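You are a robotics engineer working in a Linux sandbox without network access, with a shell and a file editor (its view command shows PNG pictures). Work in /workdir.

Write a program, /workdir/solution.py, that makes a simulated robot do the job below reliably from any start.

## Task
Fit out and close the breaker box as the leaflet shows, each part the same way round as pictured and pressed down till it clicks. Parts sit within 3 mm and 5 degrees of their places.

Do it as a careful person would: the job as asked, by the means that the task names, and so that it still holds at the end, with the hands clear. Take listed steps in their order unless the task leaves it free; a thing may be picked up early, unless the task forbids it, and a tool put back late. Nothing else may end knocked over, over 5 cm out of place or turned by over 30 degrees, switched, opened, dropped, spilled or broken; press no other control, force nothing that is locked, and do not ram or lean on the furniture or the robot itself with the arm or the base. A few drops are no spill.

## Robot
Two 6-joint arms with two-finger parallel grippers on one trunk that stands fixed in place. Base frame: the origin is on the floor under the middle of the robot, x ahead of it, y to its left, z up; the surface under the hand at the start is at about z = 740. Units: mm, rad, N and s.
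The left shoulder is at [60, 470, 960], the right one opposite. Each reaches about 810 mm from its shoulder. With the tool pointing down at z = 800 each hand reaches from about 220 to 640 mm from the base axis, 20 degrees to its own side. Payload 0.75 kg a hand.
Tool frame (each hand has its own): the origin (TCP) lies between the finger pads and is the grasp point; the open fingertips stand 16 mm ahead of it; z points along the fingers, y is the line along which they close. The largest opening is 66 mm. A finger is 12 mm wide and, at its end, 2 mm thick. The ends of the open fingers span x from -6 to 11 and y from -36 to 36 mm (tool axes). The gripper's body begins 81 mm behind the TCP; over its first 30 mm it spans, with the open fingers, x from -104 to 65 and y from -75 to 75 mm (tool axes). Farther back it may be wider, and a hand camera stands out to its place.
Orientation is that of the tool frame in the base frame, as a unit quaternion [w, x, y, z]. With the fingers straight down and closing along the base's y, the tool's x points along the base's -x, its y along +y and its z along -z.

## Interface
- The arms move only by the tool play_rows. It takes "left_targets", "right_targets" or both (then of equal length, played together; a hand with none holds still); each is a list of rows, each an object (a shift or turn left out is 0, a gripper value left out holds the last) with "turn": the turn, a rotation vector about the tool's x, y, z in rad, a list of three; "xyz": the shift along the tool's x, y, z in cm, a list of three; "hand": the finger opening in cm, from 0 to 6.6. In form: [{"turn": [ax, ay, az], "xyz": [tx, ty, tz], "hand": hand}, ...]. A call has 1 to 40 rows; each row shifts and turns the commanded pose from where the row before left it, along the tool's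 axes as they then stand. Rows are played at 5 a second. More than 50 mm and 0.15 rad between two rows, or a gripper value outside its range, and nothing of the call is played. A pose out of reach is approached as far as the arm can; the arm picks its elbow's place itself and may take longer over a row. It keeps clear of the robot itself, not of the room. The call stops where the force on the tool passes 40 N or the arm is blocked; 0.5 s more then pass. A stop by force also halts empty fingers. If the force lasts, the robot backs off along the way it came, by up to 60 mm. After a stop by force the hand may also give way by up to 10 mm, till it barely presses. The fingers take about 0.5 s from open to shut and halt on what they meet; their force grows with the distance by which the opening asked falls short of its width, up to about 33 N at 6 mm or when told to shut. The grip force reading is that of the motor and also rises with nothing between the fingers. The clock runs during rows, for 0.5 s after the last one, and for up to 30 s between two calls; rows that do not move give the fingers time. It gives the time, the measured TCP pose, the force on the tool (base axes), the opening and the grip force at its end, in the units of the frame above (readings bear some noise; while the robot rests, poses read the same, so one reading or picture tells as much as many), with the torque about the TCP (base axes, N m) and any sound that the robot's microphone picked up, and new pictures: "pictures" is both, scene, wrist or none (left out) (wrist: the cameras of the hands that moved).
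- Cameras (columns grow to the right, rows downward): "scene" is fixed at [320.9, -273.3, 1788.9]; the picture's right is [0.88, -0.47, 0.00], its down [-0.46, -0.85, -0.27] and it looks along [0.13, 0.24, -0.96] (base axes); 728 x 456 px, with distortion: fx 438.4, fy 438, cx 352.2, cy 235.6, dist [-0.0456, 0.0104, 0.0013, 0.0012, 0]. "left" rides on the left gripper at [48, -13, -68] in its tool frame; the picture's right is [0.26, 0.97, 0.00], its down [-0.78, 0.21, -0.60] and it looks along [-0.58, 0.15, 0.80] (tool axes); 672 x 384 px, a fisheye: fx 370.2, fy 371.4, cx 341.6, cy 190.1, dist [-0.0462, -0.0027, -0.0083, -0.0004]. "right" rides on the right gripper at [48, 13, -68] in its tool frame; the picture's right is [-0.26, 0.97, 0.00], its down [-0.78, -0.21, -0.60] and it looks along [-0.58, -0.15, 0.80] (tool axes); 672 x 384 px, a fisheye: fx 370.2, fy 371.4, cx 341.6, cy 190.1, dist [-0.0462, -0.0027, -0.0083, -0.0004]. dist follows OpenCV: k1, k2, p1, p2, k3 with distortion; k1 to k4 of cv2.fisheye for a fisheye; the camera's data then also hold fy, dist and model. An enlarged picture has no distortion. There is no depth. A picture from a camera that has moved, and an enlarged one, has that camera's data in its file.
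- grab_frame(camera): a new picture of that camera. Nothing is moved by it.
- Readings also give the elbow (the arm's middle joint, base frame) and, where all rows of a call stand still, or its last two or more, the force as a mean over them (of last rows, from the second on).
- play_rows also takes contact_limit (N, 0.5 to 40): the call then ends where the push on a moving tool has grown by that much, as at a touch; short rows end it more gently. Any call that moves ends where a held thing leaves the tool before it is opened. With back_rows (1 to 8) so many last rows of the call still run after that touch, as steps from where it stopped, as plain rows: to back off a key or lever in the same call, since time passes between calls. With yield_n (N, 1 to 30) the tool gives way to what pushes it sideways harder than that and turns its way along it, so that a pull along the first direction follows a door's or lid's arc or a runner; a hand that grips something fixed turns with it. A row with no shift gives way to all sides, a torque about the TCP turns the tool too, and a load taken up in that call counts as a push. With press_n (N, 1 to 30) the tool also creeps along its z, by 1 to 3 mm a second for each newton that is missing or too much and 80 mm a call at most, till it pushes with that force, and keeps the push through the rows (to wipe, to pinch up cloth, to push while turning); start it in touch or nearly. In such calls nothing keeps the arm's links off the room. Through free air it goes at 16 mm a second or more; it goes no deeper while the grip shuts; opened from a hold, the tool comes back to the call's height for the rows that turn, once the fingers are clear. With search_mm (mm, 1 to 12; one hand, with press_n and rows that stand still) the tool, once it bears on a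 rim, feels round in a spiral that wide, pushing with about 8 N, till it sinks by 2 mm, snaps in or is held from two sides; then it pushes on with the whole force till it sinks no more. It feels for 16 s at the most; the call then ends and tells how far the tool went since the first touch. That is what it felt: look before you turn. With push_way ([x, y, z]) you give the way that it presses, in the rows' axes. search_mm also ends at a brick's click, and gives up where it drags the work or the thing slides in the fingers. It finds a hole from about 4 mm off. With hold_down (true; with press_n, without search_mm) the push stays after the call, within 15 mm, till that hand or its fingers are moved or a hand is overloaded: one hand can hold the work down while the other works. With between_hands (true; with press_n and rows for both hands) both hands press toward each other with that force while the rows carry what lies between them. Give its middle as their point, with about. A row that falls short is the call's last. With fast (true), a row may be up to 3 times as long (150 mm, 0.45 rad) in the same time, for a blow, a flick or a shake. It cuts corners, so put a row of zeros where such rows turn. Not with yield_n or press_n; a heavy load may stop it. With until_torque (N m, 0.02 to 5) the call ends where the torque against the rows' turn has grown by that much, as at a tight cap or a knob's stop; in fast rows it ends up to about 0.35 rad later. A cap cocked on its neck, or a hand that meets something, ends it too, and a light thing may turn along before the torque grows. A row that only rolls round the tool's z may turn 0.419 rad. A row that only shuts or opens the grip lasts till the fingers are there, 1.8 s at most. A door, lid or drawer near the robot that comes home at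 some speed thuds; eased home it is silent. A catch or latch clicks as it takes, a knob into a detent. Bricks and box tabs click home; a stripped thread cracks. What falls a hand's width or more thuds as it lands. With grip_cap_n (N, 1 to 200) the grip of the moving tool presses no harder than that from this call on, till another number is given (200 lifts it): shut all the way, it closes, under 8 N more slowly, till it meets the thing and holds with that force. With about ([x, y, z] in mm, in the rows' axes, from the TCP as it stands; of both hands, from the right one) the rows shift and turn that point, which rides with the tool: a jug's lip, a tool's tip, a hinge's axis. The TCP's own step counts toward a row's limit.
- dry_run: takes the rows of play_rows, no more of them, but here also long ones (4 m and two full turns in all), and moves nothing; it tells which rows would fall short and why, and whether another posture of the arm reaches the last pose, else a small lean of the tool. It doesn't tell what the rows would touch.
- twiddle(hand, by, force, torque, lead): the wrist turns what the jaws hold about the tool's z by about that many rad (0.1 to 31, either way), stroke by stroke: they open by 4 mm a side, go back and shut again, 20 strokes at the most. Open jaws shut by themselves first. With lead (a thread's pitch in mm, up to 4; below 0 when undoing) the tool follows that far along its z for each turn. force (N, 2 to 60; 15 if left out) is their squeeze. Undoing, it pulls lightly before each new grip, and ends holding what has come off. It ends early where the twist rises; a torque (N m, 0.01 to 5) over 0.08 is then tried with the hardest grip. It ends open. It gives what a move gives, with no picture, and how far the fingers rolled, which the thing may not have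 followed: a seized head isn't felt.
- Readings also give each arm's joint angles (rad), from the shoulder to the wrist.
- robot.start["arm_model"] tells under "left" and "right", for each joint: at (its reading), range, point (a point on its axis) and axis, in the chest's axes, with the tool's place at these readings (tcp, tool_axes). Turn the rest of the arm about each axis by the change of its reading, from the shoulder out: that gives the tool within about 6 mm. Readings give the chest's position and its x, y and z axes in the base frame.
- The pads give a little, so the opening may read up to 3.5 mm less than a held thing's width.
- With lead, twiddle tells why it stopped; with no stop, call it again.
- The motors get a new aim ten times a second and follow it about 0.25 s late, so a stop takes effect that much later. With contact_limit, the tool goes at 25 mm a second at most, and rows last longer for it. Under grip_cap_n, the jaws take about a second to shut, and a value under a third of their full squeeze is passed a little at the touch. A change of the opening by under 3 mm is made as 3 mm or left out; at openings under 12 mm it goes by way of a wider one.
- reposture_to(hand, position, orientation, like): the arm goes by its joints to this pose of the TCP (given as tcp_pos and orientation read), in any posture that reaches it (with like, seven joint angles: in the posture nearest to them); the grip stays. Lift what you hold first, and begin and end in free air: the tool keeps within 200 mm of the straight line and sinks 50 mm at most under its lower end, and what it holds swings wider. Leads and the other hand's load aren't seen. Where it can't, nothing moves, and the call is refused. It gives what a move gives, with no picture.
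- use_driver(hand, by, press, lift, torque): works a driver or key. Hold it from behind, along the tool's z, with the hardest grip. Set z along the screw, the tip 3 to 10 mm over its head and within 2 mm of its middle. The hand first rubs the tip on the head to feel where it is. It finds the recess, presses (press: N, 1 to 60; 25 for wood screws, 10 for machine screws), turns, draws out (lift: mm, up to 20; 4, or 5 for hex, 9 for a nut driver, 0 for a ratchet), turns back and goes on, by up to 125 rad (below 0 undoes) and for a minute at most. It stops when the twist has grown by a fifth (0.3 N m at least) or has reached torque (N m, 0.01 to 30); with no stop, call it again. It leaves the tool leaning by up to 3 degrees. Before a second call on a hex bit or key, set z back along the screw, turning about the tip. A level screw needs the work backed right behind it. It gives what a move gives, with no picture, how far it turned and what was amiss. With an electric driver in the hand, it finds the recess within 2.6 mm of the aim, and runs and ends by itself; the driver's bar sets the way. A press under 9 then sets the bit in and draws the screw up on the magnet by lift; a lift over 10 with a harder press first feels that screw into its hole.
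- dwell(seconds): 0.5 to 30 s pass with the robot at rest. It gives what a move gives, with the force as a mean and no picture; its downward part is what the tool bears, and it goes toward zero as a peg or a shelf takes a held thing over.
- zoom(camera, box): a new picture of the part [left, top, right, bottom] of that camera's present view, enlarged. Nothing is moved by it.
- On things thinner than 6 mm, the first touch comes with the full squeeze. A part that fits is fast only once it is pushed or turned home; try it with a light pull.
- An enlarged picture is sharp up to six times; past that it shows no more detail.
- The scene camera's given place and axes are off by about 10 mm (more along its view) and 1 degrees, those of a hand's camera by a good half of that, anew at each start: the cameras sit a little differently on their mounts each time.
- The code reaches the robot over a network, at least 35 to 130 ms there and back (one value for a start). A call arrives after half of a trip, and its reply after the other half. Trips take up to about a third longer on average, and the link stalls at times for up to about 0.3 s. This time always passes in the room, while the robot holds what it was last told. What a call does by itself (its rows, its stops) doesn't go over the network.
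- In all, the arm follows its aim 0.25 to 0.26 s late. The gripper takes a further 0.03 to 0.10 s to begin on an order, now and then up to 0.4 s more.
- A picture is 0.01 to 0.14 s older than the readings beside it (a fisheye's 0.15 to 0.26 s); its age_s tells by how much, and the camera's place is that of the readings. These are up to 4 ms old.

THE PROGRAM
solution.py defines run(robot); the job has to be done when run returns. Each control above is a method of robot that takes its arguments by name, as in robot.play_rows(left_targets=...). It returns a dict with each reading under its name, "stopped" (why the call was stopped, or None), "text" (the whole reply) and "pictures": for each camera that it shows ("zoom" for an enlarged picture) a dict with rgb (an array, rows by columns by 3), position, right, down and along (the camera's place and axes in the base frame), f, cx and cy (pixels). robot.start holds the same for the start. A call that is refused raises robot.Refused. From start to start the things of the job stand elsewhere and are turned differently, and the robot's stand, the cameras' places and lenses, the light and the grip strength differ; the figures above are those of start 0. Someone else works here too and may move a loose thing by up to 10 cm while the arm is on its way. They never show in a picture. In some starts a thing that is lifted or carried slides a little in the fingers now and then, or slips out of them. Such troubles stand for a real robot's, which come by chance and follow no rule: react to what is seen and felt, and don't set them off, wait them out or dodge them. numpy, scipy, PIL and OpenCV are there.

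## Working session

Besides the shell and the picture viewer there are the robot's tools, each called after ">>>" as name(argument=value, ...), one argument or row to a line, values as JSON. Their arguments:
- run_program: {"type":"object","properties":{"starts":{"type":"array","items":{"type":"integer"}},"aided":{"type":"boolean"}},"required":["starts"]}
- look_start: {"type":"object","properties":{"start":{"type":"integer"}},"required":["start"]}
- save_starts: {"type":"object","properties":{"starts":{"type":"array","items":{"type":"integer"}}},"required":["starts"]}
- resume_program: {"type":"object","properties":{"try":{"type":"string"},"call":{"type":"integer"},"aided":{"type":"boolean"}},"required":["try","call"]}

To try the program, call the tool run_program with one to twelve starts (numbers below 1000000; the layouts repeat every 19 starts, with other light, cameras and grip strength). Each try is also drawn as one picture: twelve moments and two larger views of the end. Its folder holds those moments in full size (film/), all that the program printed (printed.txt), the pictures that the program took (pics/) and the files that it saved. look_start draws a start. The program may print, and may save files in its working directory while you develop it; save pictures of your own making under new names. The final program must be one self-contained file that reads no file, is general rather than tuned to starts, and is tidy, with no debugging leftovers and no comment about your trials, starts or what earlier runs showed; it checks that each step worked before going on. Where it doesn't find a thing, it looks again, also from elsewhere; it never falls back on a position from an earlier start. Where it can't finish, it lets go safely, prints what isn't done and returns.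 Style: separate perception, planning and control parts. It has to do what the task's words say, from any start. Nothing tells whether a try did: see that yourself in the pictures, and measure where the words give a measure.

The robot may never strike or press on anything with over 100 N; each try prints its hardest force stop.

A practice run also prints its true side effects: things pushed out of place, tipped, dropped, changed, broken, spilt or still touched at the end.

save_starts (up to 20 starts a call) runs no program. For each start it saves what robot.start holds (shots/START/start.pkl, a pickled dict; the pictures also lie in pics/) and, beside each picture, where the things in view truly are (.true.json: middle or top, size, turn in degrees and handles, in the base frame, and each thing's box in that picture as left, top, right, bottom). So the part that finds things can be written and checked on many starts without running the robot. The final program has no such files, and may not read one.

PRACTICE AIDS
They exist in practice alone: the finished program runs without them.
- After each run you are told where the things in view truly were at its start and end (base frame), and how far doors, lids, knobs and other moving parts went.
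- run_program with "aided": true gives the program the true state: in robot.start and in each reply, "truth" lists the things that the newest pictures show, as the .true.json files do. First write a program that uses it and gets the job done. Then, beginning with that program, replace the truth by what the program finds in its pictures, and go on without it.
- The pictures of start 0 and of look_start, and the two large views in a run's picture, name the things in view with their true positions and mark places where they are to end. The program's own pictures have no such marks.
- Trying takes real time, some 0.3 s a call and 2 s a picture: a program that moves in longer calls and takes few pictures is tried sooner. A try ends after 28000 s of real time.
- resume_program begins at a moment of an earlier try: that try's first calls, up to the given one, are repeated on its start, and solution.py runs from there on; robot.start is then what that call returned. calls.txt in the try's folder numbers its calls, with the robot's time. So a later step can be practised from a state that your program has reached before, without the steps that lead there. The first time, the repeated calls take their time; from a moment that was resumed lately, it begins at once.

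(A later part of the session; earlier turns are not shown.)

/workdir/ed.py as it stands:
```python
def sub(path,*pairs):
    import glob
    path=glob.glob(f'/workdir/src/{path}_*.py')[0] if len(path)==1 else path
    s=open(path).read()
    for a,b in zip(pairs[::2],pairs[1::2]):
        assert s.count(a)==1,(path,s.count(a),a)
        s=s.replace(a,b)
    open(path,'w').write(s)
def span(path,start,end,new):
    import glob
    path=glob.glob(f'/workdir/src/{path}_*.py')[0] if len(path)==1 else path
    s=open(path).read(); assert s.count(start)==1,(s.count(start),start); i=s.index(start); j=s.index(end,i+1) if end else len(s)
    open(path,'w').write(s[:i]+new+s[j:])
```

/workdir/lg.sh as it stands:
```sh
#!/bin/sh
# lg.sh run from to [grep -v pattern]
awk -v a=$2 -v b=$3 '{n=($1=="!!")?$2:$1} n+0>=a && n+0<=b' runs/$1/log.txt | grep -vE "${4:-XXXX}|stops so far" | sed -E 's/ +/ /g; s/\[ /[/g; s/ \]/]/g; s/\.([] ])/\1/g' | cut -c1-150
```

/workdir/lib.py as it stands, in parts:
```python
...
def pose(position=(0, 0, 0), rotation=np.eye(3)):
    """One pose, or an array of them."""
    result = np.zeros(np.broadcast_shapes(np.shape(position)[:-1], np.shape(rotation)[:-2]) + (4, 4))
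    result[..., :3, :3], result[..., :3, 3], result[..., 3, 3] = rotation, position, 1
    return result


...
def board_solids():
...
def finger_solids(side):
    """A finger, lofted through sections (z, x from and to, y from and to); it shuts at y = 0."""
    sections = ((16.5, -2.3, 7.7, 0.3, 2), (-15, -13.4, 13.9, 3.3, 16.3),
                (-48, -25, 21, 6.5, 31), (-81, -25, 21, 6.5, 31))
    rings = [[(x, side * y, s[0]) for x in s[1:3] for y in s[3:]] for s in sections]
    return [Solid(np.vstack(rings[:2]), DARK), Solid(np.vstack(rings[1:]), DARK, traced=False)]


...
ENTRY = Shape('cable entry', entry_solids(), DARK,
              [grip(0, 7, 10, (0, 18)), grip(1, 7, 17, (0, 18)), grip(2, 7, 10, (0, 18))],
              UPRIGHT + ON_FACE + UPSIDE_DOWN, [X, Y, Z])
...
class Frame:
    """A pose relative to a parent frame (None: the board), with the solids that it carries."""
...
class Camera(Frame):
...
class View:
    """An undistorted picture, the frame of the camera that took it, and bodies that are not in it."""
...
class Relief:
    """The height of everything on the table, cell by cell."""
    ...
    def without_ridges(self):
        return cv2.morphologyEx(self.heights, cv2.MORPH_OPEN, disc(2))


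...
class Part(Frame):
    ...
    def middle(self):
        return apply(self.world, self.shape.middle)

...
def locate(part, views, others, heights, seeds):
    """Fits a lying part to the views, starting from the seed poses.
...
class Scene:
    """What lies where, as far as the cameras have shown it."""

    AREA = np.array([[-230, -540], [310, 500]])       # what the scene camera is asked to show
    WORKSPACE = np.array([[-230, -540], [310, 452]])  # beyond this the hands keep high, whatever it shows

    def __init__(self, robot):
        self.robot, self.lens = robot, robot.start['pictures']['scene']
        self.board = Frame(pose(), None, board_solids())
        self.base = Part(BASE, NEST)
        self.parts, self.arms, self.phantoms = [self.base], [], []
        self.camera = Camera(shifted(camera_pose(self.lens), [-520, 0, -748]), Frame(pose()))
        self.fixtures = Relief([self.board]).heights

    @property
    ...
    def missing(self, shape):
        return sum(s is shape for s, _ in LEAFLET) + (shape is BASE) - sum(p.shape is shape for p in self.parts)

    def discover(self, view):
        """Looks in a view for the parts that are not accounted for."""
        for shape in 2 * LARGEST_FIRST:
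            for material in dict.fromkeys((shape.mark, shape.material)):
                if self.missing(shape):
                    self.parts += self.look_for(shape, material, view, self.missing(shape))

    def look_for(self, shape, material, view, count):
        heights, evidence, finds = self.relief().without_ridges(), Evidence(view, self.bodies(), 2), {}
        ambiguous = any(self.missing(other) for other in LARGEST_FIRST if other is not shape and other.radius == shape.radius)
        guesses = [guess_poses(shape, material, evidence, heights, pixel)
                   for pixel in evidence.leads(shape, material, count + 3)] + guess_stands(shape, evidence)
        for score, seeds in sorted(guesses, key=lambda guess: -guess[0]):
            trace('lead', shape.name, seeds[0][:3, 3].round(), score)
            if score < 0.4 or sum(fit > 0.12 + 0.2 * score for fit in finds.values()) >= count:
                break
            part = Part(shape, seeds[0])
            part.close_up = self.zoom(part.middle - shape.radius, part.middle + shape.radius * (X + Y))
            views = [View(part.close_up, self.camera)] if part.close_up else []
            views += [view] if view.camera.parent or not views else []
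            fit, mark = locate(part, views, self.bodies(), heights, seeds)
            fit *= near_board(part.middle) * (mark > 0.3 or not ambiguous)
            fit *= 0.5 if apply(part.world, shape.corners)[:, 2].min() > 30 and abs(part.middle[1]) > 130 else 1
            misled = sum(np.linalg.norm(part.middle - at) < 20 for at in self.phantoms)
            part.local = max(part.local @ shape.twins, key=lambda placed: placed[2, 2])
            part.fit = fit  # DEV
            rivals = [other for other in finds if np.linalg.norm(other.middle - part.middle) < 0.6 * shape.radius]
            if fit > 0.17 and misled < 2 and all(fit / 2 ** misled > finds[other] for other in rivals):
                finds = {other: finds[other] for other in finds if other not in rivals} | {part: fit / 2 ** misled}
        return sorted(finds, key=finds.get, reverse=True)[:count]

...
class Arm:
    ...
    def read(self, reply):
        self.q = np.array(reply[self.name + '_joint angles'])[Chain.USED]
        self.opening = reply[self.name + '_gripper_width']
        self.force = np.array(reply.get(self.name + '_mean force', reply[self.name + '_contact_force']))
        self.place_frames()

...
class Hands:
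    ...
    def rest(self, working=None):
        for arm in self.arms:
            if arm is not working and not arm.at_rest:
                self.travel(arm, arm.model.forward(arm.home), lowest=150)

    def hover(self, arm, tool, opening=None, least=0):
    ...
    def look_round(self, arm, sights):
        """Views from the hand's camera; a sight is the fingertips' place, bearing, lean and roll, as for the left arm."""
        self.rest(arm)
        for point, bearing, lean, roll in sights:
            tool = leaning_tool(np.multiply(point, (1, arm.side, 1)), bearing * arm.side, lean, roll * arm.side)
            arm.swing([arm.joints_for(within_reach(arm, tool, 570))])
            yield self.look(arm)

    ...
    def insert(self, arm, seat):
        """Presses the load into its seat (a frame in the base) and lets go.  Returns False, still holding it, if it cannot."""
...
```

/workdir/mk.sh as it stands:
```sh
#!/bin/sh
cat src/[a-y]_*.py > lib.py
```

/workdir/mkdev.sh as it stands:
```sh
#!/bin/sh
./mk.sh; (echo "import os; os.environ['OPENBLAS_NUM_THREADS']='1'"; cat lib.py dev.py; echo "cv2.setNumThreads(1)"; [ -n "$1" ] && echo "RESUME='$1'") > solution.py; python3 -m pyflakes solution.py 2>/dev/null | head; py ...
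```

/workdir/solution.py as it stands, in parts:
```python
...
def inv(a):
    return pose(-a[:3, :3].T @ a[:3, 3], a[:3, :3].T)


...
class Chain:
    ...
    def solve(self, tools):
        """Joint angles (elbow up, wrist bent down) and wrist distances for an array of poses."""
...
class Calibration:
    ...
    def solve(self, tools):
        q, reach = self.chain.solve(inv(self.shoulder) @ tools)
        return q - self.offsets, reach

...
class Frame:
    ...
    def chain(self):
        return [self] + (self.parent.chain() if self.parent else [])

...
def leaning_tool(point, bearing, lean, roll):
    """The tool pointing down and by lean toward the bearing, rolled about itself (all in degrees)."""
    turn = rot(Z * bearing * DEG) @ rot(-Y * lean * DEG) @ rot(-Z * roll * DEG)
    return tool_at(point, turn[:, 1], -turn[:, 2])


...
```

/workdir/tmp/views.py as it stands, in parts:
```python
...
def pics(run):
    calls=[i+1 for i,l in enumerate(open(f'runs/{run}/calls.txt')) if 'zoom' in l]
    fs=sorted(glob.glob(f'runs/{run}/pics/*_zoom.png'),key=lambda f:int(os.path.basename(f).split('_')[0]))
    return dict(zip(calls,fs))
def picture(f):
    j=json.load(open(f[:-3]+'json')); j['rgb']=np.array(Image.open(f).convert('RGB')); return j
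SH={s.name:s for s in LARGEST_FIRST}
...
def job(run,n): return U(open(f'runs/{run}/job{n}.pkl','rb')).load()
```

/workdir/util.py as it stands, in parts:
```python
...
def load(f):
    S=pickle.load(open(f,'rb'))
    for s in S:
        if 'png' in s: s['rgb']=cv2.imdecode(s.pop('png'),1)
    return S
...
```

View /workdir/tmp/m.png

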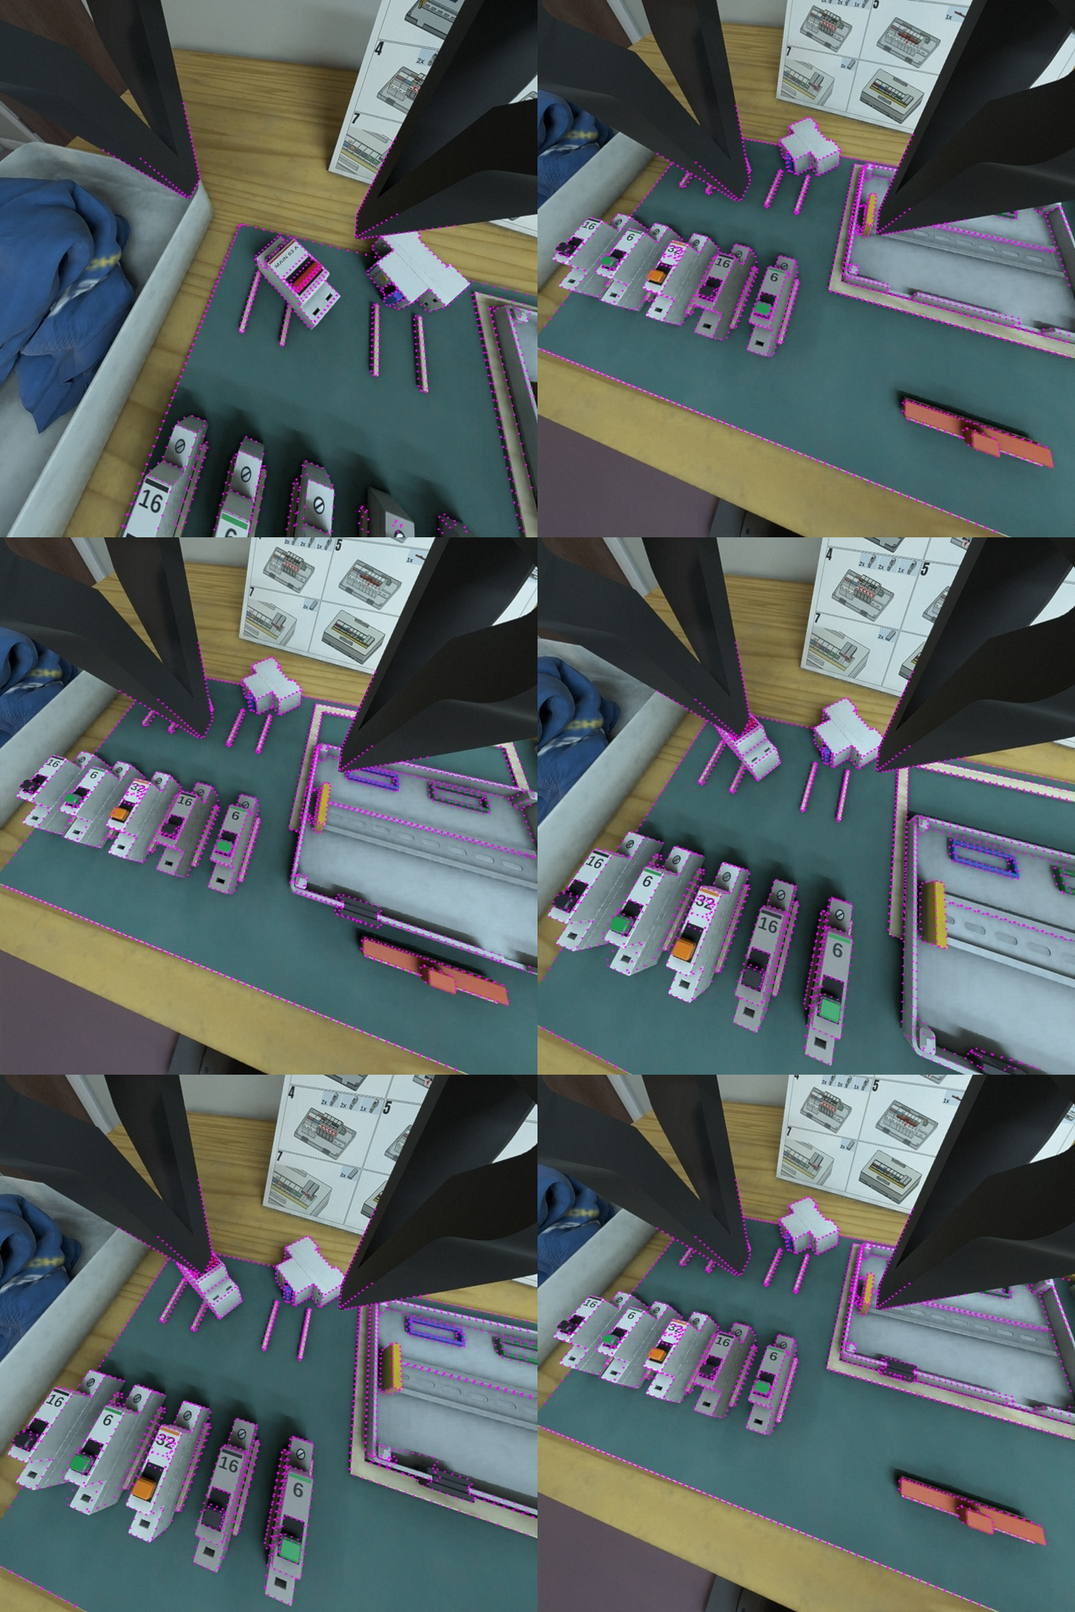

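```bash
cd /workdir && cat > tmp/ph.py <<'E'
import sys; sys.path.insert(0,'/workdir')
exec(open('tmp/views.py').read())
run='043_start159'; P=pics(run)
J=job(run,122); sc=J.scene
scam=sc.camera
out=[]
lib.trace=lambda *a: out.append(a) if a[0]=='  fit' else 0
for n in (231,372,542,646,798,890,960,1146,1212,1290,1354,1546):
    # the hand picture is the last one from a hand camera before call n
    ks=[k for k in P if k<=n][::-1]; h=next(k for k in ks if picture(P[k])['position'][2]<1500)
    d=pickle.load(open(f'runs/{run}/s{n:04d}.pkl','rb'))
    cam=Camera(d['cam'],Frame(pose())); cam.tint=d['tint']; v=View(picture(P[h]),cam)
    parts=[Part(SH[a],b) for a,b,c in d['parts']]; part=[p for p,e in zip(parts,d['parts']) if p.shape is ENTRY and not e[2]][-1]
    bodies=[Frame(pose(),None,board_solids())]+[p for p in parts if p is not part]+[Frame(t@pose(Y*s*o/2),None,finger_solids(s)) for t,o,_ in d['arms'] for s in(-1,1)]
    hs=Relief([b for b in bodies[:-4]]).without_ridges()
    f=locate(part,[v],bodies,hs,np.array([part.local]*5)); print(n,n-h,part.middle.round(),np.round(f,2),out[-1][1:])
E
python3 - < tmp/ph.py; for n in 231 542 798 890 1212; do grep -B4 "^$n   search" runs/043_start159/log.txt | grep "  fit" | tail -3; echo; done; grep -h -B1 "lying <cable" runs/043_start16[2-9]/log.txt | grep "  fit" | cut -c1-90 | head -30
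```

```text
231 45 [-32. 172.   7.] [0.14 0.69] (array([0.28]), array([0.69]), array([0.69]), array([0.93]), np.float64(0.18360286940931553))
372 42 [-32. 173.   7.] [0.16 0.77] (array([0.31]), array([0.77]), array([0.77]), array([0.94]), np.float64(0.19206154819465174))
542 9 [ 51. 115.  13.] [0.24 0.74] (array([0.86]), array([0.74]), array([0.74]), array([0.87]), np.float64(0.31849969814226137))
646 11 [ 56. 116.  12.] [0.24 0.73] (array([0.9]), array([0.73]), array([0.73]), array([0.84]), np.float64(0.3262717461610335))
798 5 [-122. -185.    9.] [0.42 0.87] (array([0.97]), array([0.87]), array([0.87]), array([0.99]), np.float64(0.46050942842786047))
890 2 [ -7. 116.  15.] [0.29 0.72] (array([0.9]), array([0.72]), array([0.72]), array([0.83]), np.float64(0.3990626709279708))
960 2 [ -4. 116.  16.] [0.29 0.7 ] (array([0.95]), array([0.7]), array([0.7]), array([0.84]), np.float64(0.3883741874446605))
1146 2 [ -9. 116.  16.] [0.28 0.7 ] (array([0.91]), array([0.7]), array([0.7]), array([0.83]), np.float64(0.389248294580673))
1212 1 [-84.  62.  38.] [0.34 0.98] (array([0.24]), array([0.98]), array([0.98]), array([0.89]), np.float64(0.38213893933881404))
1290 1 [-18.  91.  30.] [0.18 0.71] (array([0.94]), array([0.71]), array([0.71]), array([0.97]), np.float64(0.21510722142587838))
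1354 3 [ 56. 118.  11.] [0.22 0.75] (array([0.8]), array([0.75]), array([0.75]), array([0.89]), np.float64(0.2801380567072426))
1546 3 [ 57. 115.  13.] [0.18 0.63] (array([0.91]), array([0.63]), array([0.63]), array([0.88]), np.float64(0.2508733189556149))
229   fit [1. 1.] [0.8 0.7] [0.8 0.7] [0. 0.] 0.06
230   fit [0.9 1. ] [0.4 0.8] [0.4 0.8] [0. 0.] 0.09
231   fit [0.  0.5] [0.  0.7] [0.  0.7] [0.  0.7] 0.21

540   fit [1.  0.7] [0.7 0.7] [0.7 0.7] [0. 0.] 0.10
541   fit [0.  0.3] [0.  0.1] [0.  0.1] [0.  0.6] 0.20
542   fit [0.  0.6] [0.  0.9] [0.  0.9] [0.  0.5] 0.16

796   fit [1. 1.] [0.  0.9] [0.  0.9] [1.  0.8] 0.03
797   fit [0. 1.] [0.  0.9] [0.  0.9] [0.  0.6] 0.11
798   fit [1. 1.] [0.  0.9] [0.  0.9] [1.  0.7] 0.03

889   fit [0.  0.7] [0.  0.9] [0.  0.9] [0.  0.5] 0.17
890   fit [0.  0.9] [0.  0.7] [0.  0.7] [0.  0.8] 0.38

1208   fit [0.9 1. ] [0.6 0.6] [0.6 0.6] [0. 0.] 0.08
1212   fit [0.  0.3] [0. 1.] [0. 1.] [0.  0.9] 0.43

68   fit [1.  0.9] [0.9 1. ] [0.9 1. ] [1. 1.] 0.43
112   fit [0.9 0.9] [0.9 1. ] [0.9 1. ] [1. 1.] 0.46
74   fit [1. 1.] [0.9 0.9] [0.9 0.9] [1. 1.] 0.45
106   fit [1.] [1.] [1.] [1.] 0.38
162   fit [1.] [1.] [1.] [0.9] 0.49
189   fit [1.] [0.9] [0.9] [0.9] 0.50
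218   fit [1.] [1.] [1.] [1.] 0.38
260   fit [1. 1.] [0.9 0.9] [0.9 0.9] [0.9 1. ] 0.42
287   fit [1.] [0.9] [0.9] [1.] 0.39
70   fit [1. 1.] [0.9 0.9] [0.9 0.9] [0.9 0.9] 0.38
125   fit [1. 1.] [1. 1.] [1. 1.] [1. 1.] 0.42
149   fit [1.] [1.] [1.] [1.] 0.36
205   fit [1.] [1.] [1.] [1.] 0.45
231   fit [1.] [0.9] [0.9] [1.] 0.50
262   fit [1.] [0.9] [0.9] [1.] 0.36
308   fit [1. 1.] [0.9 0.9] [0.9 0.9] [1. 1.] 0.44
338   fit [1.] [1.] [1.] [1.] 0.45
391   fit [1.] [1.] [1.] [1.] 0.49
416   fit [1.] [1.] [1.] [1.] 0.53
443   fit [1.] [1.] [1.] [1.] 0.46
74   fit [1.  0.9] [0.9 1. ] [0.9 1. ] [1. 1.] 0.45
112   fit [1. 1.] [0.9 0.9] [0.9 0.9] [0.9 0.9] 0.36
143   fit [1.] [0.9] [0.9] [1.] 0.50
169   fit [1.] [1.] [1.] [1.] 0.46
71   fit [1. 1.] [0.9 1. ] [0.9 1. ] [1. 1.] 0.49
113   fit [1. 1.] [0.9 0.9] [0.9 0.9] [0.7 1. ] 0.48
144   fit [1.] [0.9] [0.9] [1.] 0.42
196   fit [1.] [0.9] [0.9] [1.] 0.48
223   fit [1.] [0.9] [0.9] [1.] 0.53
250   fit [1.] [0.9] [0.9] [1.] 0.35
```

```bash
cd /workdir && cat > tmp/e1.py <<'E'
import sys; sys.path.insert(0,'/workdir')
from ed import *
sub('f','''    def discover(self, view):
        """Looks in a view for the parts that are not accounted for."""''','''    def discover(self, view, least_fit=POOR_FIT):
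        """Looks in a view for the parts that are not accounted for."""''',
'self.look_for(shape, material, view, self.missing(shape))','self.look_for(shape, material, view, self.missing(shape), least_fit)',
'def look_for(self, shape, material, view, count):','def look_for(self, shape, material, view, count, least_fit):',
'if fit > 0.17 and misled','if fit > least_fit and misled',
'''whatever it shows
''','''whatever it shows
    GOOD_FIT, POOR_FIT = 0.32, 0.17                    # a shadow may pass for a poor fit
''')
sub('i','''        for arm in self.arms:
            for view in self.look_round(arm, sights):
                self.scene.discover(view)
''','''        for least_fit, arm in itertools.product((Scene.GOOD_FIT, Scene.POOR_FIT), self.arms):
            for view in self.look_round(arm, sights):
                self.scene.discover(view, least_fit)
''')
E
python3 - < tmp/e1.py; ./lg.sh 043_start169 0 2000 "glance|held|  fit" | grep -B12 -A3 "at grasp.* [5-9]\.[0-9]\] \[" | head -40; grep -A14 "===== .* nest" runs/043_start167/log.txt | grep haul; awk '$1>=906 && $1<=909' runs/043_start167/joints.txt
```

```text
466 shift in hand [-0.1 0.1 -0.2 -0.4 -0.4 -0.4]
466 put False [79.5 12.8 17.9] [0 -1 0]
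468 travel left [-1.9 1.6 -7.4] reach 557.71
473 carrying <main sw [79 48 28] t90/90 err [0.2 -0 -0.1]> v473
473 lined up [-0.4 -0 -2.1]
474 lower 7.14 [-0.8 1.1 6.4] [3.9 -2.6 0.5]
475 lower 4.26 [-0.8 0.2 3.7] [2.4 -1.5 1.1]
476 lower 1.38 [-0.8 0.8 0.6] [-5.9 4.1 5.4]
477 lower -1.50 [-0.5 -0.2 0.2] [-3.4 2.7 6.8]
483 travel left [0.9 -1.7 1.5] reach 584.18
485 lying <main sw [79 48 18] t90/90 err [-0.3 -0.5 -0.1]> v485 left 45.00 5.01
489 lower 2.88 [2.8 -1 8.9] [-19.3 4.9 3.8]
489 at grasp [2.8 -1 8.9] [-19.3 4.9 3.8]
495 travel left [-0.2 -0.9 2.5] reach 376.29
496 base? 0.49 0.45 [0.6 -0.3 -0] <base [-53 -1 25] t3> v496
506 survey v506 <cover [70 -280 30] t0/0 err [-0.1 0.4 0.1] dy0> <main sw [79 48 18] t90/90 err [-0.3 -0.2 0.1]> <safety [182 203 15] t93/94 err [-0.2
907   haul [0. 0. 0.] [-60.6  -0.6   3. ] [ 5.  -4.  -0.5] 7.60
908   haul [ 4.   0.4 -1.8] [-7.5 -1.2  0.4] [-23.2  18.5   0.1] 7.50
909   haul [ 8.   1.1 -2. ] [-2.  -0.7  0.8] [-15.6  10.   -0.7] 7.50
910   haul [ 9.2  1.5 -2.5] [-2.  -0.7  0.8] [-13.9   9.1  -1.7] 7.50
906 1 close_on 1 3 0 0.7750 0.6860 1.3490 0.4990 0.8340 -1.0730 0.7744 0.6790 1.3401 0.5011 0.8302 -1.0796 0.7744 0.6790 1.3401 0.5011 0.8302 -1.0796 0.7750 0.6860 1.3490 0.4960 0.8340 -1.0720 -7.1600 7.1600 3.1000
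907 1 haul 28 0 0 0.7750 0.6860 1.3490 0.4960 0.8340 -1.0720 0.7744 0.6790 1.3401 0.5011 0.8302 -1.0796 0.7640 0.7280 1.2650 0.4780 0.9080 -1.0580 0.7640 0.7280 1.2650 0.4780 0.9080 -1.0580 5.0000 -4.0000 -0.5000
908 1 haul 24 0 0 0.7640 0.7280 1.2650 0.4780 0.9080 -1.0580 0.7640 0.7280 1.2650 0.4780 0.9080 -1.0580 0.6851 0.8547 1.0151 0.4456 0.9592 -1.0712 0.7070 0.8500 1.0440 0.4470 0.9760 -1.0610 -23.2000 18.5000 0.1000
909 1 haul 3 0 0 0.7070 0.8500 1.0440 0.4470 0.9760 -1.0610 0.6851 0.8547 1.0151 0.4456 0.9592 -1.0712 0.6766 0.8540 1.0124 0.4440 0.9438 -1.0715 0.7030 0.8520 1.0400 0.4430 0.9620 -1.0630 -15.6000 10.0000 -0.7000
```

```bash
cd /workdir && cp -r src bak/src044 && ./mkdev.sh && cat >> solution.py <<'E'
if os.getcwd().endswith('start159'):
    real_rest=plan_rest
    def plan_rest(arm,eye): return real_rest(arm,eye) if arm.side>0 else arm.chain.solve(inv(arm.shoulder) @ leaning_tool([100, 220 * arm.side, 1000], -80 * arm.side, 0, 0))[0]
E
```

```text
(no output)
```

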